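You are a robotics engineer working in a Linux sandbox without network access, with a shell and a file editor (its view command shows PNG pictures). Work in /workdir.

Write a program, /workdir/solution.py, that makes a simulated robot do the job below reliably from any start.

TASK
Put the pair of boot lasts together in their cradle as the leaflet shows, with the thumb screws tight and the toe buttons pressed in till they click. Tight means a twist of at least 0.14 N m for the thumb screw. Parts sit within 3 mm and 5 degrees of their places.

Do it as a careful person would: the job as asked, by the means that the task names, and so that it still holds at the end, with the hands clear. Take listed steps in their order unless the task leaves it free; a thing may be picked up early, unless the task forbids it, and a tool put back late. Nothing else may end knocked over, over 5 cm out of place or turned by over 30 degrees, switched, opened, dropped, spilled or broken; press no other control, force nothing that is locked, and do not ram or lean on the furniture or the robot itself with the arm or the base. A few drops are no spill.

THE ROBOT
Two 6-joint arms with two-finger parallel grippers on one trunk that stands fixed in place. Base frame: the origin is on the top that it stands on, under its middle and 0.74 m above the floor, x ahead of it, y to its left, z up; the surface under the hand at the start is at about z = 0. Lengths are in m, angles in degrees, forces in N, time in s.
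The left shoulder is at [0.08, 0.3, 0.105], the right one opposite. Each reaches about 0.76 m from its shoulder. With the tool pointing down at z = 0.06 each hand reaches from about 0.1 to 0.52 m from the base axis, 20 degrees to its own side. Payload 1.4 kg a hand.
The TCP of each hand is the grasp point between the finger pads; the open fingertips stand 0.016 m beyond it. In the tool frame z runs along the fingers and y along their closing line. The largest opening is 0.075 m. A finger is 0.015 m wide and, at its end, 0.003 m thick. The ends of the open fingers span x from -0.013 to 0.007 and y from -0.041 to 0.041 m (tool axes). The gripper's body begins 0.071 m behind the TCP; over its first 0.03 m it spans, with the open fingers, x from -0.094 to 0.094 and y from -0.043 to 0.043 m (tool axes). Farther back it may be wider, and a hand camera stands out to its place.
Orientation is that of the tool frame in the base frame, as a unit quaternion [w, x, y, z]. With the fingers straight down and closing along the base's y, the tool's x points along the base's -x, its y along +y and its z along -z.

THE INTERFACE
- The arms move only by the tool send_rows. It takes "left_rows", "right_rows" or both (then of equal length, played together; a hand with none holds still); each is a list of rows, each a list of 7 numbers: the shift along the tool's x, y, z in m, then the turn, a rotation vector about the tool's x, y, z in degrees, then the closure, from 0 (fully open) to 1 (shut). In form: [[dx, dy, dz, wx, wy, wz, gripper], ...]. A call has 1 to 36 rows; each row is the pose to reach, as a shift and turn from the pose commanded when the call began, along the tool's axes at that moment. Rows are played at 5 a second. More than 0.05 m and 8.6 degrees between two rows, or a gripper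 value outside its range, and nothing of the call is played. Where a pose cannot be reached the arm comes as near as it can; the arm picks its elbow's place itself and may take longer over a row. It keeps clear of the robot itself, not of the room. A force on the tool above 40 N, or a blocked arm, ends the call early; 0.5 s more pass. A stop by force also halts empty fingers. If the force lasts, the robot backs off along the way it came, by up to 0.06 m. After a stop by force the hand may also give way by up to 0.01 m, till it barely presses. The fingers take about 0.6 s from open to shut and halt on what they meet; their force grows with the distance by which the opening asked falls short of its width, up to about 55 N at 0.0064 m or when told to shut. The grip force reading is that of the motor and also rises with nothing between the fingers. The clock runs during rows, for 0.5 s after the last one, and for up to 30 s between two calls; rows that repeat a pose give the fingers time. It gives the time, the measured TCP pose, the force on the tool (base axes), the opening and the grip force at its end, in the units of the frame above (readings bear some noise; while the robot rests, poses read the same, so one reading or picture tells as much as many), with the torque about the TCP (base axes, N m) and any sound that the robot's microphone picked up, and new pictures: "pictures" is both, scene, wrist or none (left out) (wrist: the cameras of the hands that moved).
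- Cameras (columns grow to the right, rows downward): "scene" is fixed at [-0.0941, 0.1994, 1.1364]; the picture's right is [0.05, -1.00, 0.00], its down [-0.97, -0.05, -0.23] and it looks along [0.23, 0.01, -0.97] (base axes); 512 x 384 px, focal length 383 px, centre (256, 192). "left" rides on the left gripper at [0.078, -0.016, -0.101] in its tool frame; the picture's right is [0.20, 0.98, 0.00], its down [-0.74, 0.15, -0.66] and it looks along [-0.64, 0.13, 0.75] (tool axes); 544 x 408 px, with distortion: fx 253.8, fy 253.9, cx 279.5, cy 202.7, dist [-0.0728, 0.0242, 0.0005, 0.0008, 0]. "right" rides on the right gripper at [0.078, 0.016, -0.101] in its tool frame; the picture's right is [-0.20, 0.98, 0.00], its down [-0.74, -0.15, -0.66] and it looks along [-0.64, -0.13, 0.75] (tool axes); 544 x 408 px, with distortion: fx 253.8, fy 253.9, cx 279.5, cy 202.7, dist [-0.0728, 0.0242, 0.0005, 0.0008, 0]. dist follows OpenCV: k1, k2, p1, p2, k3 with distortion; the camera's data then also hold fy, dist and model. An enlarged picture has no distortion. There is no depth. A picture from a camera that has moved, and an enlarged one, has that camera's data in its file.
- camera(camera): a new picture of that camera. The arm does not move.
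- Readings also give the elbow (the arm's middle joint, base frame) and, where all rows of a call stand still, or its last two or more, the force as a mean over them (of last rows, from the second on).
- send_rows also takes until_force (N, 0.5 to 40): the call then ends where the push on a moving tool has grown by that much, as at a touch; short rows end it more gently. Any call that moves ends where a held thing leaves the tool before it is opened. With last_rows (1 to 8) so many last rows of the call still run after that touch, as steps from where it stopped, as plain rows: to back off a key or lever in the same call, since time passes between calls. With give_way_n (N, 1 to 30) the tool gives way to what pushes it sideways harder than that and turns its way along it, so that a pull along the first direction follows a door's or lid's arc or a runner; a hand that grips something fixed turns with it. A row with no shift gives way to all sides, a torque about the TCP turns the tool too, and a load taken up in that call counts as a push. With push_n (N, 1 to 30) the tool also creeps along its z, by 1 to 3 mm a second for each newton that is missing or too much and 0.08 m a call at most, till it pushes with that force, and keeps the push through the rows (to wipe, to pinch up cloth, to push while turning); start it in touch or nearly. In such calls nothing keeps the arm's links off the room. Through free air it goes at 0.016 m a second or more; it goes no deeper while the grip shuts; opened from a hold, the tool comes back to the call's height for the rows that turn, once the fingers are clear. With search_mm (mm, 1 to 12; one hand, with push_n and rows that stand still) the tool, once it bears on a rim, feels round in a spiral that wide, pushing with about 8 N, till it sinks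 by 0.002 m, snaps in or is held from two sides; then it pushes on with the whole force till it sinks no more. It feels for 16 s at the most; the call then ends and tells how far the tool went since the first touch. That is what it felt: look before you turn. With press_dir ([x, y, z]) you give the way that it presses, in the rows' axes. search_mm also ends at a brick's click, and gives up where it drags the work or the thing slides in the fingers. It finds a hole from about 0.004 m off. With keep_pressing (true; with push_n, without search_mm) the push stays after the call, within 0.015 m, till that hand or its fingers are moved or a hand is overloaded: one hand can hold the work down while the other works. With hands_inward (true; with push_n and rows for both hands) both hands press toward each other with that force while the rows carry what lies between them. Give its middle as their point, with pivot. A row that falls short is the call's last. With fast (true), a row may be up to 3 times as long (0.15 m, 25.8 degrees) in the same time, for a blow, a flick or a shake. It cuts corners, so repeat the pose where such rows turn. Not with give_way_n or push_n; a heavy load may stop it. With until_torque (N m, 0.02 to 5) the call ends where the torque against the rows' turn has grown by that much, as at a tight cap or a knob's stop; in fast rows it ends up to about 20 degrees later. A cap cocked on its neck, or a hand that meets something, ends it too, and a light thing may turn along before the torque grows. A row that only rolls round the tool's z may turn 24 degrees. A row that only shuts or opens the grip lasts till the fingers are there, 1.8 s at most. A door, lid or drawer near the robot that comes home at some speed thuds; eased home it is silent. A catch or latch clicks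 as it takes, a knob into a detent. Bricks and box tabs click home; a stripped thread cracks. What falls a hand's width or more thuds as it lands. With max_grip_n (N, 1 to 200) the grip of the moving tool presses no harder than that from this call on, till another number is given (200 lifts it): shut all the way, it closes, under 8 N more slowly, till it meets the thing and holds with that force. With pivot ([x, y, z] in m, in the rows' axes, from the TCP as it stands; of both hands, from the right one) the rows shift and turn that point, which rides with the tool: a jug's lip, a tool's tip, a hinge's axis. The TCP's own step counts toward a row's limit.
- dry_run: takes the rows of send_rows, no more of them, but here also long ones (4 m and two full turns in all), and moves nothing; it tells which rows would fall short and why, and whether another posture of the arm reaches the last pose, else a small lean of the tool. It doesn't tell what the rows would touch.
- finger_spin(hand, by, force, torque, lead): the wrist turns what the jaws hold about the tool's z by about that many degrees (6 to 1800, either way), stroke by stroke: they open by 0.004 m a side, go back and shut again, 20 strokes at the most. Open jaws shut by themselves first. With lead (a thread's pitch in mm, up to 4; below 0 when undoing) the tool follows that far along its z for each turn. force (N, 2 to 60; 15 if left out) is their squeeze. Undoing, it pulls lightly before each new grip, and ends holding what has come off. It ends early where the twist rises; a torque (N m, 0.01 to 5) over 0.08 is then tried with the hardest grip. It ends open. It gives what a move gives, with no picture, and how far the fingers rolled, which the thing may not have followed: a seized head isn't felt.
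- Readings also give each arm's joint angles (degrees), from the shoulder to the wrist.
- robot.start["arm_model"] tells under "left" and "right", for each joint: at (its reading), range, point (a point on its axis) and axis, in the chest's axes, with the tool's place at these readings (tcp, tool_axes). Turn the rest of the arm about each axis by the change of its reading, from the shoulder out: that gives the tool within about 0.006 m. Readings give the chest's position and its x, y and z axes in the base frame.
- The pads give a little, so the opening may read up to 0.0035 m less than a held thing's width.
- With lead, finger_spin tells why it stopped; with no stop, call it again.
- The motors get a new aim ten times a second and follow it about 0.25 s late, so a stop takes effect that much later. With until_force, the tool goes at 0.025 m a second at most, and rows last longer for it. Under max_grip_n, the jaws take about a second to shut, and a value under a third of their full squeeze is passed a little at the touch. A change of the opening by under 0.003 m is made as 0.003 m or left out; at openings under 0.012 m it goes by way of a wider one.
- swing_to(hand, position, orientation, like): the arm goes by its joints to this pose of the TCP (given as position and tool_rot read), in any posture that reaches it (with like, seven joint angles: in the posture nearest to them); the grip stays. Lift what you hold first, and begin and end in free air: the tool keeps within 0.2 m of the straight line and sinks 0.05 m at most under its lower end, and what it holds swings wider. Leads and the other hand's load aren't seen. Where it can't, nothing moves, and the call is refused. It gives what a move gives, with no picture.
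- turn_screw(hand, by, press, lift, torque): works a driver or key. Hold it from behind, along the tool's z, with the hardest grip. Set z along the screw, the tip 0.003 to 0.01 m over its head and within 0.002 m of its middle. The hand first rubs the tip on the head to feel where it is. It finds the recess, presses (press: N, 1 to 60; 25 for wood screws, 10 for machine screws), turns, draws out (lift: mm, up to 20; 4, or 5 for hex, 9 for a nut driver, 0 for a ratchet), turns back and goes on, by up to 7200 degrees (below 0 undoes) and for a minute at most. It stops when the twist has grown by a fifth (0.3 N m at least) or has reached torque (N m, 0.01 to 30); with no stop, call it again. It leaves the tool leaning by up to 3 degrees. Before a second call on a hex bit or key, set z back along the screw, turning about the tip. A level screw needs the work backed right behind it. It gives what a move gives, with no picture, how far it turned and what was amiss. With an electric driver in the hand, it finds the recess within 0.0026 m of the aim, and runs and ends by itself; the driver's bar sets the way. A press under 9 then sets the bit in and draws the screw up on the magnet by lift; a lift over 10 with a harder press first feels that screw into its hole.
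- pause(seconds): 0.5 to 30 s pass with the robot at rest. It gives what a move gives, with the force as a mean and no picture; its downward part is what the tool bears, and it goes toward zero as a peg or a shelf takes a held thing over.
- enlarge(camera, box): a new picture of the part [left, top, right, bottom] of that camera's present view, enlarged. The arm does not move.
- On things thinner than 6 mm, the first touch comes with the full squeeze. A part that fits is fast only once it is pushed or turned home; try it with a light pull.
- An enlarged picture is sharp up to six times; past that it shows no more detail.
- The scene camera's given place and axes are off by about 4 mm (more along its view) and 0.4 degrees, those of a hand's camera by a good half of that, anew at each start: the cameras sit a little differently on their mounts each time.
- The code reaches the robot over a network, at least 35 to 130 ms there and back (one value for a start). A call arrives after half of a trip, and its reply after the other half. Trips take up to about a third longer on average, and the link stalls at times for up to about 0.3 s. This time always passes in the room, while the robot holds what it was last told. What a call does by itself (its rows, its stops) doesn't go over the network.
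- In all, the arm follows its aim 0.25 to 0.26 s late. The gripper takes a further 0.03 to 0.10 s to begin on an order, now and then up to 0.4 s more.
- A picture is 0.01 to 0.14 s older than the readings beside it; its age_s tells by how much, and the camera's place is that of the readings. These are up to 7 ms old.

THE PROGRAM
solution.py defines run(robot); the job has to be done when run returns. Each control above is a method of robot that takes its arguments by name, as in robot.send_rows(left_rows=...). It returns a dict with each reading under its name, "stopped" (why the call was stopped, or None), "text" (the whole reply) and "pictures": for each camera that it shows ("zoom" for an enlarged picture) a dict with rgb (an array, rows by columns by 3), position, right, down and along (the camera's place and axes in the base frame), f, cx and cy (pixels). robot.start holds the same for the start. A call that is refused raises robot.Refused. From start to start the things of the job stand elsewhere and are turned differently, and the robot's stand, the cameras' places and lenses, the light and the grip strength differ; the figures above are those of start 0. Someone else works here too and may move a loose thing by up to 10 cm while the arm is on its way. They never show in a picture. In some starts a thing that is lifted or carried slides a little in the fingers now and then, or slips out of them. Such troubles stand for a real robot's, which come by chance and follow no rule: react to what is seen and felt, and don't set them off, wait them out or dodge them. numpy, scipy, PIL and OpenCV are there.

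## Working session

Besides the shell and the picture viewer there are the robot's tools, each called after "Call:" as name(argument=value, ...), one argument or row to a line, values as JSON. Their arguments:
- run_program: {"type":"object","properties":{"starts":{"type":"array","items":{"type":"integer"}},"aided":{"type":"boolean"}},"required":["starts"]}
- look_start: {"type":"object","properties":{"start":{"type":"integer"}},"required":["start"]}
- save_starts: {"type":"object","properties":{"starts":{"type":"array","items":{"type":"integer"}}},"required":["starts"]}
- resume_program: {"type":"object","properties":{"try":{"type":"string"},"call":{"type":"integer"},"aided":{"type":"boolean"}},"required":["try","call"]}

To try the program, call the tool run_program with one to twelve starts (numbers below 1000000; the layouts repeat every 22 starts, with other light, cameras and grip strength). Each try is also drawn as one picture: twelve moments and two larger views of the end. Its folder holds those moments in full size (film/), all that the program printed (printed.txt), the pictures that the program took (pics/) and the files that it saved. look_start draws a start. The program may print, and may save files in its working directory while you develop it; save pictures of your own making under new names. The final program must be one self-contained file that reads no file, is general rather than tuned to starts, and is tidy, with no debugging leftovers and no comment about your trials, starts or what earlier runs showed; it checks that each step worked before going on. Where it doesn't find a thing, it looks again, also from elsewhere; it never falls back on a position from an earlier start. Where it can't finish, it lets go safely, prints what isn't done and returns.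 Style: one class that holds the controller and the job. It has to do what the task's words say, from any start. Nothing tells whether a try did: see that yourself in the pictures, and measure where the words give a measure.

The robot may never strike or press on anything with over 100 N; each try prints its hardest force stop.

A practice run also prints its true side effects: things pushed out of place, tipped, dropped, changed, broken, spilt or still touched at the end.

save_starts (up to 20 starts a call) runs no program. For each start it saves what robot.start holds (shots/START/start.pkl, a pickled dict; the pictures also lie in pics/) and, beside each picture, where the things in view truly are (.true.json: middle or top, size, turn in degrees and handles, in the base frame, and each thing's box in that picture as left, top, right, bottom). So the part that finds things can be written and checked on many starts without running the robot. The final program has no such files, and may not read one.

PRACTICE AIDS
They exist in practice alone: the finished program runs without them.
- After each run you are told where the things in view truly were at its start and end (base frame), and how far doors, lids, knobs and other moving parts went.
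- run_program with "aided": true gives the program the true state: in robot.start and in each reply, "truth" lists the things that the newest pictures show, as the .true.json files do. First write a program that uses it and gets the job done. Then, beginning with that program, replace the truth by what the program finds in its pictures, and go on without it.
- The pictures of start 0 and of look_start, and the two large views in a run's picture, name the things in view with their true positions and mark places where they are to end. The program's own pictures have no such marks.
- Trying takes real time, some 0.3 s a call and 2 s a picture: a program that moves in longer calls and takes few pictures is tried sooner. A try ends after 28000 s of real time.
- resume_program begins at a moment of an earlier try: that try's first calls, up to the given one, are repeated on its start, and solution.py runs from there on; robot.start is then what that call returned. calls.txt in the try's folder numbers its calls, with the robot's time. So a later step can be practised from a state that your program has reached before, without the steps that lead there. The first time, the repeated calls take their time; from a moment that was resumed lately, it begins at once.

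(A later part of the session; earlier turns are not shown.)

```bash
cd /workdir; cat src/c_wgrasp.py src/g_plan.py src/i_job.py
```

```text
# ------------------------------------------------------------------------------------------ grasps and fits

# For each kind of part, in millimetres. 'by' and 'toward' name a thing and a distance from the heel: these give the
# seat its place and its heading. 'approach' leads, in the seat's frame, to where the part is aimed, and 'stages'
# lead on to where it is let go; there it may stay 'slack' too high. 'depth' is how far it goes in, 'proud' how
# far it stands out till it is fastened and 'back' where the hand is clear of it.
HANDLING = {
    'fore': Record(by=('cradle', 220), toward=('cradle', 126), approach=((-1.5, 0, 45), (-1.5, 0, 11)),
                   stages=((-1.5, 0, 3), (1.5, 0, -2)), slack=2.5, depth=7, proud=0, back=55),
    'heel': Record(by=('fore', 126), toward=('cradle', 20), approach=((-2.5, 0, 78), (-2.5, 0, 54)),
                   stages=((-2.5, 0, 44), (1, 0, 42), (0.5, 0, 28), (0.3, 0, 11), (0, 0, -2)), slack=2.5, depth=49,
                   proud=0, back=75),
    'instep': Record(by=('fore', 153), toward=('heel', SCREW_HOLE), approach=((12, 0, 58), (6, 0, 17), (1, 0, 15)),
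                     stages=((-1, 0, 13), (-0.5, 0, 5), (0, 0, -2)), slack=2.5, depth=10, proud=0, back=55),
    'screw': Record(by=('instep', SCREW_HOLE), toward=('instep', 0), approach=((0, 0, 80), (0, 0, 57)),
                    stages=((0, 0, 47), (0, 0, 36), (0, 0, 24)), slack=2.5, depth=53, proud=5, back=45),
    'thimble': Record(by=('heel', BORE), toward=('heel', 0), approach=((0, 0, 60), (0, 0, 38)),
                      stages=((0, 0, 28), (0, 0, 19), (0, 0, 10)), slack=2.5, depth=34, proud=0, back=45),
    'button': Record(by=('fore', SOCKET), toward=('fore', 0), approach=((0, 0, 40), (0, 0, 13)),
                     stages=((0, 0, -1.5),), slack=4.5, depth=7, proud=0, back=45)}

# Ways to hold a part: its width between the fingers and their opening, in millimetres. For a turned part also the
# height on its axis where they close, and by how many degrees they are turned from across it to along it.
# Only the first way seats a part; the others fetch it from awkward places.
HOLDS = {'fore': ((26, 42), (26, 35)), 'heel': ((54, 75), (54, 68)), 'instep': ((54, 72), (54, 66)),
         'screw': ((22, 34, 0, 0), (22, 27.5, 0, 0), (6, 14, -16, 0), (6, 14, -28, 0)),
         'thimble': ((21, 33, 0, 0), (21, 26.5, 0, 0), (14, 24, -24, 0)),
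         'button': ((14, 24, 2, 0), (14, 19.5, 0, 0), (19, 27, -3.5, 90), (19, 27, -3.5, -90))}
LIFT = 45

# Ways to leave a small part on the table: its tilt when let go, its tilt at rest, and how much that is disliked.
LEAVINGS = {'screw': ((82, 82, 0), (122, 82, 4)), 'thimble': ((0, 0, 0), (84, 84, 3), (122, 84, 5)),
            'button': ((90, 90, 0), (0, 0, 3), (112, 90, 4))}

# Where the blocks are pinched (distance from the heel, height), and where on the pads a turned part is held
# (tool x and z); each with how much it is disliked.
PINCHES = {'fore': ((117, 19, 0), (117, 27, 0.6), (117, 34, 1.5)), 'heel': ((70, 48, 0), (70, 62, 0.7), (70, 78, 1.5)),
           'instep': ((112, 66, 0), (112, 71, 0.4), (112, 78, 1.2))}
PAD_SPOTS = ((0, 7, 0), (0, 10, 0.3), (1, 12, 0.8), (1.5, 14, 1.5), (4, 14, 3), (-1, 14, 3))


def block_grasps(part):
    """Across a block's flanks or its tenon, and as a last resort by its dowel."""
    def place(along, across, height):
        return shift(*np.subtract((along, across * part.side, height), ORIGINS[part.kind]) * MM)

    for along, height, dislike in PINCHES[part.kind]:
        middle = np.mean([flank(along, side, height - 8)[0, 1] for side in (1, -1)]) * (part.kind != 'fore')
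        for heading, tilt, roll in grid((0, 180), np.arange(-60, 46, 7.5), [0] if part.kind == 'fore' else (0, -11, 11)):
            yield (place(along, middle, height) @ turn(Z, heading) @ turn(X, roll) @ DOWN @ turn(Y, tilt)
                   @ shift(0, 0, -8 * MM), dislike + (tilt / 30) ** 2 + (roll / 7) ** 2)
    for heading, tilt in grid(np.arange(0, 360, 15), (-15, 0, 15)) if part.kind == 'fore' else []:
        yield place(*DOWEL, DECK + 5) @ turn(Z, heading) @ DOWN @ turn(Y, tilt) @ shift(-1.5 * MM, 0, -12.5 * MM), 6


def hold_of(part, width, opening, height=0, twist=0):
    """A way to hold a part, with the tool poses in its frame that keep the open hand clear, and their dislikes."""
    found = block_grasps(part) if part.kind in BLOCKS else [
        (shift(0, 0, height * MM) @ turn(X, twist) @ DOWN @ turn(Y, tilt) @ shift(-x * MM, 0, -z * MM), dislike)
        for tilt in np.arange(-180, 180, 7.5) for x, z, dislike in PAD_SPOTS]
    grasps, dislikes = map(np.array, zip(*found))
    spheres = hand_spheres(0, opening * MM)
    centres = apply(grasps[:, None] @ shift(0, 0, np.arange(0, -0.05, -0.01)), spheres[:, :3])
    gaps = cKDTree(part.shape.points).query(centres)[0] - spheres[:, 3]
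    clear = (gaps - 0.06 * norm(spheres[:, :3] - [0, 0, 0.016]).clip(0, 0.05)).min((1, 2)) > 0
    return Record(width=width, opening=opening, back=HANDLING[part.kind].back, across=twist == 0,
                  grasps=grasps[clear], dislikes=dislikes[clear])


def lying(part, tilt):
    """The pose in which a part touches the table with that tilt."""
    return shift(0, 0, -apply(turn(Y, tilt), part.shape.points)[:, 2].min()) @ turn(Y, tilt)


def spins_of(part, places, step):
    """For each place of a part the poses that it can't be told from, beginning with one whose y is level."""
    if part.kind in BLOCKS:
        return places[:, None]
    first = np.degrees(np.arctan2(places[:, 2, 1], places[:, 2, 0]))
    return places[:, None] @ turn(Z, first[:, None] + np.arange(0, 360, step))


def attitudes_of(part):
    """How a part may be turned as it goes into its seat, and how much each way is disliked; a button may lean."""
    spins, leans = grid([0] if part.kind in BLOCKS else np.arange(0, 360, 15),
                        (0, -7.5, 7.5) if part.kind == 'button' else [0]).T
    tip = shift(0, 0, part.shape.points[:, 2].min())
    return tip @ turn(Z, spins) @ turn(Y, leans) @ inverse(tip), np.abs(leans) / 6


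def blindness(part, grasps):
    """How badly the hand's camera would show where a held screw's tip is, or the tenon under a held heel."""
    if part.kind == 'heel':
        tenon = apply(inverse(grasps @ camera_mount(part.side)), np.array([[85, 0, -10]]) * MM)[:, 0]
        return np.maximum(ramp(np.abs(tenon[:, 1] / tenon[:, 2]), 0.7, 1.5), 1.5 * (grasps[:, 0, 0] < 0))
    sideways = np.degrees(np.arccos(unit(apply(grasps, camera_mount(1)[None, :3, 3])[:, 0])[:, 2]))
    return 4 * (part.kind == 'screw') * (ramp(sideways, 27, 12) + ramp(sideways, 65, 90))

    # ------------------------------------------------------------------------------- planning

    def last_frame(self, kind, side):
        """The frame of a last as its seated block of that kind has it, or else as the cradle has it."""
        for part in self.pair(kind):
            if part.side == side and part.seated:
                return part.pose @ shift(*np.negative(ORIGINS[kind]) * MM)
        return self.cradle.pose @ shift(*np.r_[HEEL_IN_CRADLE, POCKET_FLOOR] * [MM, -side * MM, MM]) @ turn(Z, 180)

    def seat(self, part):
        """Where a part belongs, given how the parts before it lie."""
        handling = HANDLING[part.kind]
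        place, mark = (apply(self.last_frame(kind, part.side), np.array([[along * MM, 0, 0]]))[0]
                       for kind, along in (handling.by, handling.toward))
        heading = turn(Z, np.degrees(np.arctan2(place[1] - mark[1], place[0] - mark[0])))
        return shift(*place) @ heading @ shift(*np.subtract(ORIGINS[part.kind], (handling.by[1], 0, 0)) * MM)

    def stance_costs(self, arm, room, tools, hold, exact, rise):
        """How awkward it is to have the tool at each pose, back from it and above it; infinite if it can't be.

        Up to the exact height the tool has to keep its direction; farther off it may lean.
        """
        flat = tools.reshape(-1, 4, 4)
        spheres = hand_spheres(arm.side, hold.opening * MM)
        needed = np.r_[leeway(spheres) - self.daring / 9, [0.011] * sum(map(len, ARM_SPHERES.values())), 0]
        spare, (slack, guard, roll) = np.where(flat[:, 2, 2] < -0.2, 99.0, -99), np.ones((3, len(flat)))
        for up, back in dict.fromkeys([(0, 0), (exact, 0), (rise, 0), (0, hold.back)]):
            live = np.flatnonzero((spare > 3) & (slack > 0))
            there = shift(0, 0, up * MM) @ flat[live] @ shift(0, 0, -back * MM)
            postures = self.postures(arm, self.leaned(arm, there) if up > exact or back else there)
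            spare[live] = np.minimum(spare[live], self.within_limits(arm, postures))
            live, postures = live[spare[live] > 3], postures[spare[live] > 3]
            gaps = self.gaps(arm, postures, room, spheres) - needed
            roll[live] = np.maximum(roll[live], np.abs(postures[:, 4] - 90))
            slack[live], guard[live] = np.minimum(slack[live], gaps.min(1)), np.minimum(guard[live], gaps[:, -1])
        costs = 1.5 * np.exp(-abs(slack) / 0.003) + 2 * np.exp(-abs(spare - 3) / 5) + 0.6 * (1 + flat[:, 2, 2])
        costs += 4 * ramp(guard, 2.5 * GUARD_DOUBT, 0) + 1.5 * ramp(roll, 35, 70)
        return np.where((spare > 3) & (slack > 0), costs, np.inf).reshape(tools.shape[:-2])

    def table_costs(self, arm, room, hold, poses, grasps):
        """The cost of taking or leaving a part in each pose with each grasp."""
        return self.stance_costs(arm, room, poses[..., None, :, :] @ grasps, hold, 0, LIFT)

    def seating_costs(self, arm, room, part, grasps):
        """The cost of seating a part in each of its attitudes with each grasp."""
        handling, (attitudes, dislikes) = HANDLING[part.kind], attitudes_of(part)
        low = handling.stages[-1][2] + handling.slack
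        tools = (self.seat(part) @ shift(0, 0, low * MM) @ attitudes)[:, None] @ grasps
        costs = self.stance_costs(arm, room, tools, part.holds[0], *(handling.approach[i][2] - low for i in (-1, 0)))
        return costs + dislikes[:, None] + blindness(part, grasps)

    def spare_places(self, part, tilt, rest, dislike):
        """Poses in which a part may be let go on clear table, those in which it will rest, and their costs."""
        free = self.clear[0] & ~footprint(self.standing_points(part))
        free = cv2.distanceTransform(free.astype(np.uint8), cv2.DIST_L2, 3) * CELL
        spots = PLACES[(free[cells_under(PLACES)] > 0.03) & (PLACES[:, 0] < 0.5) & (PLACES[:, 0] > 0.02)]
        upright = part.kind in PROFILES and rest == 0
        spots = (pose(position=spots)[:, None] @ turn(Z, [0] if upright else np.arange(0, 360, 15))).reshape(-1, 4, 4)
        spots = self.random.permutation(spots)[:8000]
        margins = free[cells_under(apply(spots @ lying(part, rest), part.shape.sparse))].min(1)
        chosen = np.flatnonzero(margins > 0.015)[:120 if upright else 1200]
        spots, costs = spots[chosen], dislike + 2 * np.exp((0.015 - margins[chosen]) / 0.02)
        costs += 3 * ramp(spots[:, 0, 3], 0.15, 0) + norm((spots - self.world_pose(part))[:, :2, 3])
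        return Record(places=spots @ lying(part, tilt), rests=spots @ lying(part, rest), costs=costs,
                      step=15 if upright else 180)

    def leavings(self, part):
        return (self.spare_places(part, *way) for way in LEAVINGS.get(part.kind, [(0, 0, 0)]))

    def takes(self, arm, room, part, hold):
        """For each grasp of a hold: the cheapest way to turn it about the part as that lies now, and its cost."""
        spins = spins_of(part, part.pose[None], 15 if hold is part.holds[0] else 5)[0]
        costs = self.table_costs(arm, room, hold, spins, hold.grasps)
        extra = hold.dislikes + 0.7 * (arm is not self.busy) + 3 * (hold is not part.holds[0])
        return Record(arm=arm, hold=hold, costs=costs.min(0) + extra, extra=extra,
                      grasps=inverse(part.pose) @ spins[costs.argmin(0)] @ hold.grasps)

    def plan(self, part, aside=False):
        """The next move of a part: an arm, a grasp, and a place to set it down, or none if it goes to its seat.

        A part that no grasp can take straight to its seat is set down where one can. Gives None if it can't be had.
        """
        now, later = ({arm.name: self.room(arm, without=part, parked=True, later=when) for arm in self.arms}
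                      for when in (False, aside))
        options, moves = [self.takes(arm, now[arm.name], part, part.holds[0]) for arm in self.arms], []
        for option in options:
            option.seating = self.seating_costs(option.arm, later[option.arm.name], part, option.hold.grasps).min(0)
            costs = option.costs + option.seating + np.where(aside, np.inf, 0)
            moves.append(Record(cost=costs.min(), arm=option.arm, hold=option.hold, leaving=None,
                                grasp=option.grasps[costs.argmin()]))
        others = [self.takes(arm, now[arm.name], part, hold) for arm in self.arms for hold in part.holds[1:]
                  if min(option.costs.min() for option in options) > 4 or min(move.cost for move in moves) > 14]
        for count, leaving in enumerate(self.leavings(part)):
            if min(move.cost for move in moves) > (14 if count else 6):
                moves += self.detours(part, leaving, now, options + others, later, options)
        move = min(moves, key=lambda move: move.cost)
        return move if np.isfinite(move.cost) else None

    def detours(self, part, leaving, now, firsts, later, seconds):
        """For each first option the best move that sets a part down, counting in the best second one that seats it."""
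        firsts = [option for option in firsts if np.isfinite(option.costs).any()]
        if len(leaving.places) == 0 or not firsts:
            return []

        def through(option, costs, places, rooms):
            arm, hold, spins = option.arm, option.hold, spins_of(part, places, leaving.step)
            spheres = hand_spheres(arm.side, hold.opening * MM)
            heights = apply(spins[0][:, None] @ hold.grasps, spheres[:, :3])[..., 2] - spheres[:, 3]
            usable = (heights - leeway(spheres) > 0).all(-1).any(0) & np.isfinite(costs)
            cheapest = np.flatnonzero(usable)[np.argsort(costs[usable])[:12]]
            table = np.full((len(places), len(costs)), np.inf)
            table[:, cheapest] = self.table_costs(arm, rooms[arm.name], hold, spins, hold.grasps[cheapest]).min(1)
            return table + costs

        onward = np.min([through(option, option.seating + option.extra, leaving.rests, later).min(1)
                         for option in seconds], 0)
        moves = []
        for option in sorted(firsts, key=lambda option: option.costs.min())[:6]:
            costs = through(option, option.costs, leaving.places, now)
            costs += (1 + leaving.costs + np.minimum(onward, HOPELESS))[:, None]
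            place, grasp = np.unravel_index(costs.argmin(), costs.shape)
            moves.append(Record(cost=costs.min(), arm=option.arm, hold=option.hold, grasp=option.grasps[grasp],
                                leaving=Record(places=leaving.places[[place]], rests=leaving.rests[[place]], costs=[0])))
        return moves

    # ------------------------------------------------------------------------------- the job

    def find(self, part):
        """Search for a missing part, first round where it was last seen."""
        distances = norm(PLACES[:, :2] - (self.cradle.pose[:3, 3] if part.last_seen is None else part.last_seen)[:2])
        self.unsearched = np.maximum(self.unsearched, ramp(distances, 0.2, 0.12) * (part.last_seen is not None))
        self.dismissed = []
        likely = ramp(distances, 0.65, 0.45) if part.last_seen is None else 0.02 + ramp(distances, 0.2, 0.1)
        self.search(likely, lambda: part.pose is not None)
        return part.pose is not None

    def look_round(self, part):
        """Look from close by at whatever seems to hem a part in."""
        spot = part.pose[:3, 3].copy()
        near = norm(CELLS[..., :2] - spot[:2]) < 0.13
        arm = min(self.arms, key=lambda arm: norm(shoulder(arm.side) - spot) + 0.1 * (arm is not self.busy))
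        self.employ(arm)
        self.scan(arm, layers(ROOM_LEVELS)[:, near].reshape(-1, 3), lambda: 0.02 + ~self.clear[:, near].ravel(), 4,
                  around=spot)

    def next_move(self, part, aside):
        """Plan a move. If none is good, look closer, and then allow for the map making small things too tall."""
        self.clutter, self.daring = None, 0.0
        move = self.plan(part, aside)
        if move is None or move.cost > 14:
            self.look_round(part)
            for self.daring in (0.0, 0.012, 0.026):
                self.clutter = None
                move = self.plan(part, aside) if part.pose is not None else None
                if move and move.cost < HOPELESS:
                    break
        if move and (move.arm is not self.busy or move.arm.sightings < 2):
            self.employ(move.arm)
            move = self.plan(part, aside) if part.pose is not None else None
        return move

    def carry_out(self, move, part):
        """Make one move with a part: to its seat if that can be done, else to a better place on the table."""
        arm = move.arm
        self.employ(arm)
        source = part.pose
        if source is None or not self.pick(arm, part, move.grasp, move.hold):
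            return
        self.inspect(arm, part)
        self.log('in hand', to_twist(move.grasp @ part.pose) / np.r_[[MM] * 3, [DEGREE] * 3])
        if move.leaving:
            self.set_down(arm, part, move.leaving)
        elif self.insert(arm, part):
            self.check_seated(arm, part)
        self.put_away(arm)
        if self.still_held(arm):
            self.set_down(arm, part, Record(places=source[None], rests=source[None], costs=[0]))

    def put_away(self, arm):
        """Set down on clear table whatever a hand still holds."""
        for _ in range(2):
            for leaving in self.leavings(arm.held) if self.still_held(arm) else []:
                self.set_down(arm, arm.held, leaving)
                if not self.still_held(arm):
                    return
                arm.barred = []

    def in_the_way(self, part):
        """Whether a small part lies on the cradle, or so near it that the lasts would hem it in."""
        outside = (np.abs(apply(inverse(self.cradle.pose) @ part.pose, part.shape.points)[:, :2]) - PLATE * MM).max(1)
        if part.kind in BLOCKS or part.seated or outside.min() > 0.06:
            return False
        rooms = [self.room(arm, without=part, parked=True, later=True) for arm in self.arms]
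        return outside.min() < 0.005 or all(self.takes(arm, room, part, part.holds[0]).costs.min() > 6
                                            for arm, room in zip(self.arms, rooms))

    def bring(self, part, there, aside=False):
        """Move a part till it is there, finding it again whenever it is lost."""
        patience = 5 if aside else 12
        while not part.holder and (part.pose is not None or self.find(part)):
            if there():
                return True
            move = self.next_move(part, aside) if patience > 0 else None
            self.log('move', part.name, move and (move.arm.name, round(move.cost, 1), move.leaving and round(np.arccos(move.leaving.places[0, 2, 2]) / DEGREE), move.hold.opening, self.daring))
            if move:
                self.carry_out(move, part)
            elif part.pose is not None or patience <= 0:
                break
            patience -= 6 if move and move.cost > HOPELESS else 1
        return False

    def complete(self, part):
        """Seat a part, after clearing the cradle for it, and fasten it if it is a screw or a button."""
        self.latched = False
        for _ in range(3):
            for arm in self.arms:
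                arm.barred = []
                self.put_away(arm)
            if any(arm.held for arm in self.arms):
                return
            for other in self.parts if part.kind in BLOCKS else []:
                if other.pose is not None and self.in_the_way(other):
                    self.bring(other, lambda: not self.in_the_way(other), aside=True)
            for _ in range(3):
                if not part.done and self.bring(part, lambda: part.seated):
                    part.done = {'screw': self.tighten, 'button': self.press}.get(part.kind, bool)(part)
                if not part.seated:
                    break
            if part.done or part.pose is None:
                return

    def begin(self):
        """Raise the arms and look the table over; false if there is no cradle."""
        for arm in self.arms:
            self.wake(arm)
        if not self.find_cradle():
            return False
        self.search(ramp(np.abs(PLACES[:, 1] - self.cradle.pose[1, 3]), 0.65, 0.45),
                    lambda: not self.missing(COLOURS), 1)
        self.surveyed = True
        return True

    def review(self):
        """Look the work over once more: a last that has left its pocket counts as not done."""
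        for side in SIDES.values():
            self.loosen_last(side, (8, 3, 2), 1)
        marks = np.concatenate([apply(self.seat(part), part.shape.sparse[:12]) for part in self.parts])
        self.scan(self.busy, marks, lambda: np.ones(len(marks)), 3)
        for fore in self.pair('fore'):
            self.log('review', fore.name, fore.seated and (fore.pose - self.seat(fore))[:3, 3] / MM)
            if fore.seated and norm((fore.pose - self.seat(fore))[:3, 3]) > 6 * MM:
                fore.seated = fore.done = False

    def assemble(self):
        """Go through the leaflet's steps; a part waits till the blocks under it are in."""
        for index, part in enumerate(self.parts):
            under = [other for other in self.parts[:index] if other.side == part.side and other.kind in BLOCKS]
            if not part.done and all(other.done for other in under):
                try:
                    self.complete(part)
                except self.robot.Refused:
                    self.resync(self.busy)
                self.log('DONE' if part.done else 'FAILED', part.name)

    def finish(self):
        """Let go of anything that is still held, as low as it will go, and take the hands clear."""
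        for arm in self.arms:
            self.put_away(arm)
            if self.still_held(arm):
                height = apply(self.world_pose(arm.held), arm.held.shape.points)[:, 2].min()
                self.steer(arm, shift(0, 0, -height) @ self.tool(arm), learn=0, until_force=6)
                self.let_go(arm)
        for arm in self.arms:
            self.park(arm)

    def work(self):
        if self.begin():
            for _ in range(2):
                self.assemble()
            self.review()
        self.finish()
        undone = [f'{part.name} ({"not fastened" if part.seated else "not in place"})'
                  for part in self.parts if not part.done]
        print('Not done: ' + ', '.join(undone) if undone else 'Both lasts are assembled in the cradle.')


def run(robot):
    LastAssembler(robot).work()
```

```bash
cd /workdir; cat src/f_search.py
```

```text
    # ------------------------------------------------------------------------------- looking

    def photograph(self, source):
        """A new picture; it also tells more of how the table's colour looks to this camera."""
        view = self.view_of(source, self.robot.camera(camera=source.name)['pictures'][source.name])
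        places = CELLS[8:68:2, 20:158:2].reshape(-1, 3)
        places = places[(seen_at(view, view.open, places) > 0) & (self.support(places) == 0)]
        if len(places) > 50 and len(source.samples) < 12:
            samples = sample(shades(view), project(view, apply(inverse(view.camera), places))[None])[0]
            source.samples.append(samples[(norm(samples[:, :2] - [0.06, -0.18]) < 0.16) & (samples[:, 2] > 4)])
            samples = np.concatenate(source.samples + [source.table[None]])
            source.table = np.median(samples, 0)
            for width in (0.06, 0.04, 0.03):
                source.table = np.exp(-(norm((samples - source.table)[:, :2]) / width) ** 2) @ np.c_[
                    samples, np.ones(len(samples))]
                source.table = source.table[:3] / source.table[3]
        return view

    def zoom(self, view, points):
        """An enlarged picture round these points of the room, or None if it would show no more than the view."""
        pixels = project(view, apply(inverse(view.camera), points))
        pixels = pixels[in_picture(view, pixels, 0)]
        if len(pixels) == 0:
            return None
        low, high = pixels.min(0), pixels.max(0)
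        half = view.size / 2 * max(1 / 5, np.max((high - low + 24) / view.size))
        if half[0] > 0.4 * view.size[0]:
            return None
        middle = np.clip((low + high) / 2, half, view.size - half)
        box = np.r_[np.ceil(middle - half), np.floor(middle + half)].astype(int).tolist()
        reply = self.robot.enlarge(camera=view.source.name, box=box)
        return self.view_of(view.source, reply['pictures']['zoom'])

    def showing(self, view, thing, place):
        """Shares of a thing's telling surface that show its own colour and the ground's; zeros if it is hidden."""
        points = thing.shape.points
        if thing.kind == 'screw' or thing.kind == 'thimble' and (view.camera @ place)[2, 2] > 0.5:
            points = points[points[:, 2] > (-5 if thing.kind == 'screw' else 3.5) * MM]
        points = apply(place, points[::1 + len(points) // 250])
        shown = in_picture(view, project(view, points)) & ~hidden(points, self.blockers(view, thing, place))
        if shown.mean() < (0.1 if thing.kind not in PROFILES else 0.3):
            return 0, 0
        points = apply(view.camera, points[shown])
        own = tint(view, 'grey' if thing.kind == 'thimble' else thing.colour)
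        return seen_at(view, own, points).mean(), seen_at(view, ground(view), points).mean()

    def convincing(self, view, thing, fit):
        if fit is None or fit.share < 0.4 or fit.matched.sum() < 14:
            return False
        own, bare = self.showing(view, thing, fit.place)
        return bare < 0.5 or own > 0.2 if thing.kind == 'thimble' else own > 0.5 or thing.kind == 'cradle'

    def track(self, view, things):
        """Follow things in a view, the largest first, and give up those that have left their place."""
        seen = []
        for thing in sorted(things, key=lambda thing: -len(thing.shape.points)):
            fit = self.measure(view, thing)
            if self.convincing(view, thing, fit):
                self.absorb(view, thing, fit)
                seen.append(thing.name)
            elif fit and thing.holder is None and (thing.kind in BLOCKS or thing.kind in PROFILES and not thing.seated):
                if self.aim_doubt(view) < 1 and self.showing(view, thing, self.expect(view, thing)[0])[1] > 0.7:
                    self.lose(thing)
        return seen

    def register(self, view):
        """Fit the cradle and the blocks in it as one thing, which finds the camera's aim even from far off."""
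        seated, edges = [part for part in self.parts if part.seated and part.kind in BLOCKS], []
        for thing in [self.cradle] + seated if seated and view.source is not self.scene else []:
            place, local = self.expect(view, thing)[0], inverse(self.cradle.pose) @ thing.pose
            points, directions = outline(view, thing, place, self.blockers(view, thing, place))
            edges += list(zip(apply(local, points), directions @ local[:3, :3].T))
        if len(edges) < 200:
            return
        work = Record(kind='work', colour='work', edges=np.array(edges))
        place, effect = self.expect(view, self.cradle)
        doubt, best = effect @ self.doubt @ effect.T, None
        for lengths, angles in ((1, 0.3), (4, 1.2), (8, 2.5)):
            fit = fit_edges(view, work, place, 1.5 * doubt + spread(lengths, angles), None)
            if fit and (best is None or fit.share > best.share + 0.05):
                best = fit
            if best and best.share > GOOD_SHARE or view.camera[2, 3] < 0.4 * norm(place[:3, 3]):
                break
        if best and best.share > 0.4:
            miss = to_twist(best.place @ inverse(place))
            surprise = miss @ np.linalg.solve(doubt + spread(0.7, 0.2), miss)
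            slot = view.source.slot[OFFSET]
            self.doubt[slot, slot] += np.clip(surprise / 15 - 1, 0, 10) * 0.1
            (surprise > 15 or best.share < 0.55) and self.log('reg', lengths, best.share, surprise, to_twist(inverse(place) @ best.place) / np.r_[[MM] * 3, [DEGREE] * 3])
            self.absorb(view, self.cradle, best, spread(0.8, 0.2))

    def observe(self, source):
        """Take a picture, follow what is known in it and seek what is not."""
        view = self.photograph(source)
        self.register(view)
        view.seen = self.track(view, self.known())
        source.sightings += bool(view.seen)
        self.views = self.views[-20:] + [view]
        self.unmapped.append(view)
        if self.cradle.pose is None:
            self.seek_cradle(view)
        elif source is not self.scene:
            self.seek_blocks()
            self.seek_small_parts(view)
            self.tick_off(view)
        self.map_room()
        return view

    # ------------------------------------------------------------------------------- the map of the table

    def support(self, places):
        """Height of the table or the cradle under these places."""
        if self.cradle.pose is None:
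            return np.zeros(places.shape[:-1])
        return cradle_heights(apply(inverse(self.cradle.pose), places))

    def map_room(self):
        """Room is clear where a well-aimed picture shows the ground through it, and where known things lie.

        The wall on the left stands where the pictures, the steep ones above all, no longer show table.
        """
        aimed = [self.cradle.pose is not None and self.aim_doubt(view) < 0.9 for view in self.unmapped]
        for view in [view for view, good in zip(self.unmapped, aimed) if good]:
            fixed = view.source is self.scene
            plate = silhouette(view, apply(inverse(view.camera) @ self.cradle.pose, self.cradle.shape.triangles))
            bare = cv2.medianBlur(np.maximum(tint(view, 'table'), ground(view) & cv2.dilate(plate, np.ones((7, 7)))), 3)
            bare = cv2.erode(bare & view.open, np.ones((7, 7) if fixed else (3, 3)))
            points = layers(ROOM_LEVELS)
            seen, distances = seen_at(view, bare, points) > 0.5, norm(points - view.camera[:3, 3])
            self.clear |= seen & (fixed | (distances < 0.65))
            votes = (3 * seen[0] - seen_at(view, view.open, points[0])) * view.camera[2, 3] / distances[0] ** 2
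            self.table_votes += np.sum(votes * (fixed | (distances[0] < 0.65)) * (np.abs(CELLS[..., 0] - 0.22) < 0.24), 0)
            slope = np.linspace(0.03, 0.09, 7)[:, None, None] * [1, 0, LEAFLET_SLOPE] + CELLS[0] * [0, 1, 0]
            self.no_leaflet |= seen_at(view, bare, slope + [self.far + 0.015, 0, 0]).mean(0) > 0.55
        self.unmapped = [view for view, good in zip(self.unmapped, aimed) if not good][-8:]
        for thing in self.known():
            if thing.holder is None:
                self.clear |= footprint(apply(thing.pose, thing.shape.points))
        self.wall = CELLS[0, self.table_votes > 12, 1].max(initial=0.4) + CELL / 2
        self.clutter = None

    def leaflet_columns(self):
        possible = ~self.no_leaflet & (CELLS[0, :, 1] < self.wall)
        return cv2.morphologyEx(np.uint8(possible), cv2.MORPH_OPEN, np.ones((19, 1)))[:, 0] > 0

    def clutter_points(self):
        """Points on what may stand about besides the parts: small things, the sloping leaflets, the back wall."""
        if self.clutter is None:
            filled = np.logical_and.accumulate(~self.clear)
            inner = np.stack([cv2.erode(layer.astype(np.uint8), np.ones((3, 3))) > 0 for layer in filled])
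            inner &= np.r_[filled[1:], filled[:1] & False]
            slopes = grid(np.arange(0, 0.2, 0.008), CELLS[0, self.leaflet_columns(), 1])
            self.clutter = np.r_[layers(ROOM_LEVELS + 4 * MM - self.daring)[filled & ~inner],
                                 np.c_[slopes + [self.far, 0], slopes[:, 0] * LEAFLET_SLOPE],
                                 grid([self.far + 0.28], CELLS[0, ::3, 1], np.arange(0, 0.5, 0.024))]
        return self.clutter

    # ------------------------------------------------------------------------------- finding things

    def seek_cradle(self, view):
        """The cradle is the large brown rectangle before the robot."""
        points = layers([PLATE_TOP * MM])
        evidence = seen_at(view, tint(view, 'brown') & view.open, points)
        evidence -= seen_at(view, tint(view, 'table') & view.open, points)
        evidence *= (points[..., 0] > -0.03) & (points[..., 0] < 0.6)
        places = grid(np.arange(-0.176, 0.18, CELL), np.arange(-0.144, 0.15, CELL), [0])
        inside = np.all(np.abs(places[:, :2]) < PLATE * MM, 1)
        score, place = next(best_matches(np.float32(evidence), np.where(inside, 1, -0.4) / inside.sum(), places,
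                                         range(-24, 25, 3)))[0]
        if score < 0.3:
            return
        doubt = self.aim_doubt(view)
        self.put(self.cradle, place, (10 + 5 * doubt, 10 + 5 * doubt, 0.3), (0.05, 0.05, 3 + doubt))
        if self.track(view, [self.cradle]) or view.source is self.scene:
            self.far = apply(self.cradle.pose, self.cradle.shape.sparse)[:, 0].max()
        else:
            self.cradle.pose = None

    def missing(self, kinds):
        return [part for part in self.parts if part.pose is None and part.kind in kinds]

    def seek_blocks(self):
        """Match the missing blocks to the room that looks green from every side, and check them by their edges."""
        views = [view for view in self.views if self.missing(BLOCKS) and view.source is not self.scene
                 and self.aim_doubt(view) < 1.5]
        if not views:
            return
        points = layers(BLOCK_LEVELS)
        green, other = np.zeros((2, *points.shape[:-1]), np.float32)
        for view in views:
            covered = [apply(inverse(view.camera) @ self.world_pose(part), part.shape.triangles)
                       for part in self.known() if part.kind in BLOCKS]
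            usable = view.open & ~silhouette(view, np.concatenate(covered + [np.zeros((0, 3, 3))]))
            weight = ramp(norm(points - view.camera[:3, 3]), 0.8, 0.3)
            green += weight * seen_at(view, tint(view, 'green') & usable, points)
            other += weight * seen_at(view, (ground(view) | tint(view, 'pale')) & usable, points)
        evidence = (green - 2 * other) / (green + 2 * other + 0.2)
        for part in self.known():
            if part.kind in BLOCKS and part.holder is None:
                evidence[:, footprint(apply(part.pose, part.shape.points))] = -0.5
        for kind, pair in ((kind, self.pair(kind)) for kind in BLOCKS if self.missing([kind])):
            for matches in best_matches(evidence, *block_template(self.missing([kind])[0].shape), range(0, 360, 10)):
                matches = [place for score, place in matches if score > max(0.4, 0.75 * matches[0][0])]
                if matches and self.check_block(pair, matches, views):
                    return self.seek_blocks()

    def pair(self, kind):
        return [part for part in self.parts if part.kind == kind]

    def check_block(self, pair, matches, views):
        """Fit both mirror forms at the best matches, in the views that show most; keep the one that convinces."""
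        tried, outcomes = [], []
        for place in matches:
            if len(tried) == 5 or any(norm(rotation_vector(inverse(place) @ old)) < 25 * DEGREE for old in tried):
                continue
            tried.append(place)
            points = apply(place, 0.85 * pair[0].shape.sparse)
            shown = np.array([seen_at(view, tint(view, 'green') & view.open, points).mean() for view in views])
            merit = ramp(shown, 0.45, 0.85) / [norm(view.camera[:3, 3] - place[:3, 3]) for view in views]
            best = [views[i] for i in np.argsort(-merit)[:2] if merit[i] > max(1, 0.6 * merit.max())]
            for part in pair if any(view is late for view in best for late in views[-2:]) else []:
                fits = [self.try_block(view, part, place) for view in best]
                shares = [fit.share if self.convincing(view, part, fit) else 0 for view, fit in zip(best, fits)]
                if max(shares) > 0:
                    chosen = int(np.argmax(shares))
                    outcomes.append((np.mean(shares), part, best[chosen], fits[chosen]))
        outcomes.sort(key=lambda outcome: -outcome[0])
        if not outcomes:
            return False
        self.log(pair[0].kind, [(o[1].name[0], round(float(o[0]), 2)) for o in outcomes])
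        share, part, view, fit = outcomes[0]
        if share < 0.55 or part.holder or part.seated or any(
                rival is not part and other > share - 0.12 for other, rival, *_ in outcomes):
            return False
        if part.pose is not None:
            part.pose = None
            return False
        if fit.flat:
            self.put(part, level(view.camera @ fit.place, 0), (10, 10, 0.2), (0.1, 0.1, 5))
        else:
            self.put(part, view.camera @ fit.place, (10, 10, 5), 5)
        self.absorb(view, part, fit)
        return True

    def try_block(self, view, part, place):
        """Fit a block that stands flat on the table, or else one that has fallen on something."""
        floor = self.support(apply(place, part.shape.sparse))
        fit = self.try_at(view, part, place, (5, 5, 0.3), (0.2, 0.2, 7)) if floor.mean() < MM else None
        if fit:
            fit.flat = True
        dropped = any(other.pose is None and other.last_seen is not None for other in self.pair(part.kind))
        for slack in (1, 1, 2, 2) if dropped else ():
            if fit is None or fit.share < 0.7:
                start = shift(0, 0, floor.mean() + 3 * MM * slack) @ place
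                start = start if fit is None or fit.share < 0.45 else view.camera @ fit.place
                other = self.try_at(view, part, start, np.multiply((5, 5, 4), slack), 6 * slack)
                if other and (fit is None or other.share > fit.share + 0.08 * fit.flat):
                    fit, other.flat = other, False
        return fit

    def seek_small_parts(self, view):
        """Enlarge each patch that may be a missing small part, and try the part there in each way it can rest."""
        for part in {part.colour: part for part in self.missing(PROFILES) if self.aim_doubt(view) < 1.5}.values():
            for clue in CLUES[part.kind][:1 + self.surveyed]:
                patches = np.uint8(tint(view, clue.tint or part.colour) > 128)
                _, _, stats, middles = cv2.connectedComponentsWithStats(patches)
                for pixel, area in zip(middles[1:], stats[1:, 4]):
                    wanted = [other for other in self.missing(PROFILES) if other.colour == part.colour]
                    spot = at_height(view, pixel, (clue.rests[0][1] + 3) * MM)
                    distance = norm(spot - view.camera[:3, 3])
                    if (wanted and 0.3 < area * (distance / MM / view.focal) ** 2 / clue.area < 3.3 and distance < 0.55
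                            and self.promising(view, part, clue, spot)):
                        close = self.zoom(view, spot + grid(*[[-1, 1]] * 2, [0]) * 1.1 * norm(part.shape.points).max())
                        if not self.check_small_part(close or view, wanted[0], clue, spot):
                            self.dismissed.append((clue, part.colour, spot, distance))

    def promising(self, view, part, clue, spot):
        """Whether a patch is worth a closer look: its surroundings fit, and it is neither known nor dismissed."""
        core, rim, around = (spot + circle(0, 0, 0, size) * MM for size in (2, 8, 16 + clue.area // 300 * 6))
        if seen_at(view, view.open, around).mean() < 0.85 or seen_at(view, ground(view), around).mean() < 0.25:
            return False
        if clue.tint == 'hollow':
            dark, bright = (seen_at(view, view.rgb[..., 1], ring) for ring in (core, rim))
            if np.percentile(dark, 85) > 0.6 * np.percentile(bright, 15) or seen_at(
                    view, tint(view, 'green'), rim).mean() > 0.4:
                return False
        distance = norm(spot - view.camera[:3, 3])
        tries = sum(1 if distance < 0.75 * far else 1.5 for old, colour, there, far in self.dismissed
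                    if old is clue and colour == part.colour and norm(there - spot) < 0.015)
        return tries < 3 and not any(other.colour == part.colour and norm(
            apply(self.world_pose(other), other.shape.sparse)[:, :2] - spot[:2]).min() < 0.012 for other in self.known())

    def resting(self, part, clue, view, pixel):
        """Poses in which a small part may rest with its telling patch on a pixel."""
        for tilt, height in clue.rests:
            spot = at_height(view, pixel, height * MM)
            spot = at_height(view, pixel, height * MM + self.support(spot[None])[0])
            for yaw in range(0, 360, 24) if 0 < tilt < 180 else [0]:
                place = shift(*spot) @ turn(Z, yaw) @ turn(Y, tilt) @ shift(0, 0, clue.rise * MM)
                if part.kind != 'button' and 0 < tilt < 180:
                    length = part.shape.points[:, 2].min() + 0.003
                    head, tip = self.support(apply(place, np.array([[0, 0, 0], [0, 0, length]])))
                    place = place @ turn(Y, (head - tip) / length / DEGREE)
                yield place

    def proven(self, clue, fit):
        """Whether a fit holds also in the places that tell a small part from things like it."""
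        heights = fit.points[:, 2] / MM
        tests = {'hollow': [(heights > 3.5, 0.55)], 'grey': [(heights > -4.5, 0.48), (heights < -7, 0.55)],
                 None: [(heights < -7, 0.35)]}[clue.tint]
        return all(fit.matched[where].sum() >= share * where.sum() for where, share in tests)

    def check_small_part(self, view, part, clue, spot):
        pixel = project(view, apply(inverse(view.camera), spot[None]))[0]
        tried = [(self.try_at(view, part, place, (clue.slack, clue.slack, 2.5), (2, 2, 9)), place)
                 for place in self.resting(part, clue, view, pixel)]
        tried = [(fit, place) for fit, place in tried if self.convincing(view, part, fit) and self.proven(clue, fit)]
        fit, place = max(tried, key=lambda pair: (pair[0].matched - 0.3).sum(), default=(None, None))
        self.log(part.name, clue.tint, spot, fit and round(fit.share, 2), len(tried))
        if fit is None or fit.share < 0.48:
            return False
        even = np.ptp(self.support(apply(place, part.shape.points))) == 0 and place[2, 3] < 0.055
        self.put(part, place, (15, 15, 0.5 if even else 3), (1, 1, 30) if even else (6, 6, 30))
        self.absorb(view, part, fit)
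        return True

    def log(self, *items):
        pass

    # ------------------------------------------------------------------------------- where to look from

    def lookouts(self, arm, room, around=None):
        """Random free postures of an arm with closed fingers; near a place in the room if one is given."""
        q = self.random.uniform([-150, -35, 25, 15, 40, -110], [150, 60, 150, 84, 140, 110], (20000, 6))
        q = q[self.within_limits(arm, q) > 3]
        tools = self.tool(arm, q)
        cameras = tools @ self.mount(arm)
        keep = (cameras[:, 2, 2] < -0.35) & (tools[:, 2, 3] > room.floor + 0.04) & (tools[:, 1, 3] < self.wall)
        if around is not None:
            seen = apply(inverse(cameras), around[None])[:, 0]
            keep &= (seen[:, 2] > 0.7 * norm(seen)) & (seen[:, 1] < 0)
            keep &= norm(seen) <= np.sort(norm(seen[keep]))[:900].max(initial=0)
        q = q[keep][:1500]
        return q[self.gaps(arm, q, room, self.carried(arm, 0.0)).min(1) > 0.025][:500]

    def sight(self, arm, postures, points):
        """Pixels to the millimetre at which each posture's camera would show each point; 0 where it would not."""
        cameras = self.tool(arm, postures) @ self.mount(arm)
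        seen = apply(inverse(cameras), points).astype(np.float32)
        depth = np.maximum(seen[..., 2], 0.02)
        across, down = seen[..., 0] / depth, seen[..., 1] / depth
        shown = (np.abs(across) < 0.9) & (down > -0.68) & (down < np.minimum(0.35, 1.2 * np.abs(across) - 0.3))
        spheres = [(0.06, 0.3 * side, z, 0.045) for side in (1, -1) for z in (0.03, 0.1)]
        spheres += [(-0.27 * z, 0, z, 0.045) for z in (0.03, 0.1, 0.17)]
        spheres += [(*centre, radius) for thing in self.known() if thing.kind in BLOCKS and thing.holder is None
                    for centre, radius in zip(apply(thing.pose, BULK[thing.kind][:, :3]), BULK[thing.kind][:, 3])]
        spheres = np.array(spheres)
        spheres = spheres[np.max(norm(spheres[:, None, :3] - points), 1) > 1.3 * spheres[:, 3]]
        own, radii = self.arm_spheres(arm, postures, np.zeros((0, 4)))
        centres = apply(inverse(cameras), np.concatenate([np.tile(spheres[:, :3], (len(own), 1, 1)), own[:, :3]], 1))
        distance, rays = norm(seen), unit(seen)
        for centre, radius in zip(np.moveaxis(centres.astype(np.float32), 1, 0), np.r_[spheres[:, 3], radii]):
            along = (rays @ centre[..., None])[..., 0]
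            shown &= (along < 0) | (along > distance) | (np.sum(centre ** 2, -1)[:, None] - along ** 2 > radius ** 2)
        steepness = np.clip((cameras[:, None, 2, 3] - points[:, 2]) / distance, 0, 1)
        return shown * 0.254 / distance * np.sqrt(steepness)

    def tick_off(self, view):
        """Places need less searching once a picture has shown them, above all if it showed them bare."""
        shown = ramp(self.sight(view.source, self.true_posture(view.source)[None], PLACES)[0], 0.25, 0.7)
        bare = seen_at(view, cv2.erode(ground(view) & view.open, np.ones((9, 9))), PLACES)
        self.unsearched *= 1 - shown * (0.4 + 0.55 * bare) * (self.aim_doubt(view) < 1.5)

    def scan(self, arm, places, needs, count, enough=lambda: False, around=None):
        """Look at places from up to so many sides, each time from where most of the present needs are met."""
        used = []
        while len(used) < count and not enough():
            self.set_opening(arm, 0.0)
            room = self.room(arm, floor=SAFE_HEIGHT if self.missing(BLOCKS) else 0.05)
            postures, weights = self.lookouts(arm, room, around), needs()
            wanted = np.flatnonzero(weights > 0.3 * np.quantile(weights, 0.97) * self.random.random(len(weights)))
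            if len(wanted) == 0 or len(postures) == 0:
                return
            wanted = self.random.permutation(wanted)[:500]
            gains = ramp(self.sight(arm, postures, places[wanted]), 0.25, 0.75) @ weights[wanted]
            cameras = self.tool(arm, postures) @ self.mount(arm)
            for camera in used:
                gains *= ramp(norm(cameras[:, :3, 3] - camera[:3, 3]) + 0.2 * norm(cameras[:, :3, 2] - camera[:3, 2]),
                              0.04, 0.2)
            order = np.argsort(-gains / (1.5 + np.abs(postures - arm.q) @ JOINT_LEVERS))[:4]
            if gains[order[0]] < 0.03 * weights[wanted].sum() or not any(
                    self.travel(arm, postures[i], room) for i in order):
                return
            used.append(self.observe(arm).camera)

    def employ(self, arm):
        """Get an arm ready to work: the other one is parked, and this one has seen enough to know how it stands."""
        self.park(self.other(arm))
        self.busy = arm
        marks = np.concatenate([apply(thing.pose, thing.shape.sparse[::4]) for thing in self.known()
                                if thing.holder is None])
        self.scan(arm, marks, lambda: np.ones(len(marks)), 5, lambda: arm.sightings >= 2)

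    def find_cradle(self):
        self.observe(self.scene)
        ahead = (np.abs(PLACES[:, :2] - [0.3, 0]) < [0.15, 0.5]).all(1)
        for arm in self.arms:
            self.scan(arm, PLACES, lambda: 1.0 * ahead, 8, lambda: self.cradle.pose is not None)
            self.park(arm)
        return self.cradle.pose is not None

    def search(self, likely, enough, rounds=3):
        """Search the table with either arm till enough is found; likely weighs the places."""
        def needs():
            taken = footprint(np.concatenate([apply(thing.pose, thing.shape.points) for thing in self.known()
                                              if thing.kind in BLOCKS] + [CELLS[0, :1]]))
            taken[CELLS[:, 0, 0] > self.far + 0.02] |= self.leaflet_columns() & self.no_leaflet.any()
            return self.unsearched * likely * ~taken[cells_under(PLACES)] * (PLACES[:, 1] < self.wall + 0.06)

        for _ in range(rounds):
            for arm in sorted(self.arms, key=lambda arm: -arm.side * (likely @ PLACES[:, 1])):
                if enough():
                    return
                self.employ(arm)
                self.scan(arm, PLACES, needs, 12, enough)
            if not enough():
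                self.unsearched, likely = np.sqrt(self.unsearched) + 0.1, likely + 0.05
```

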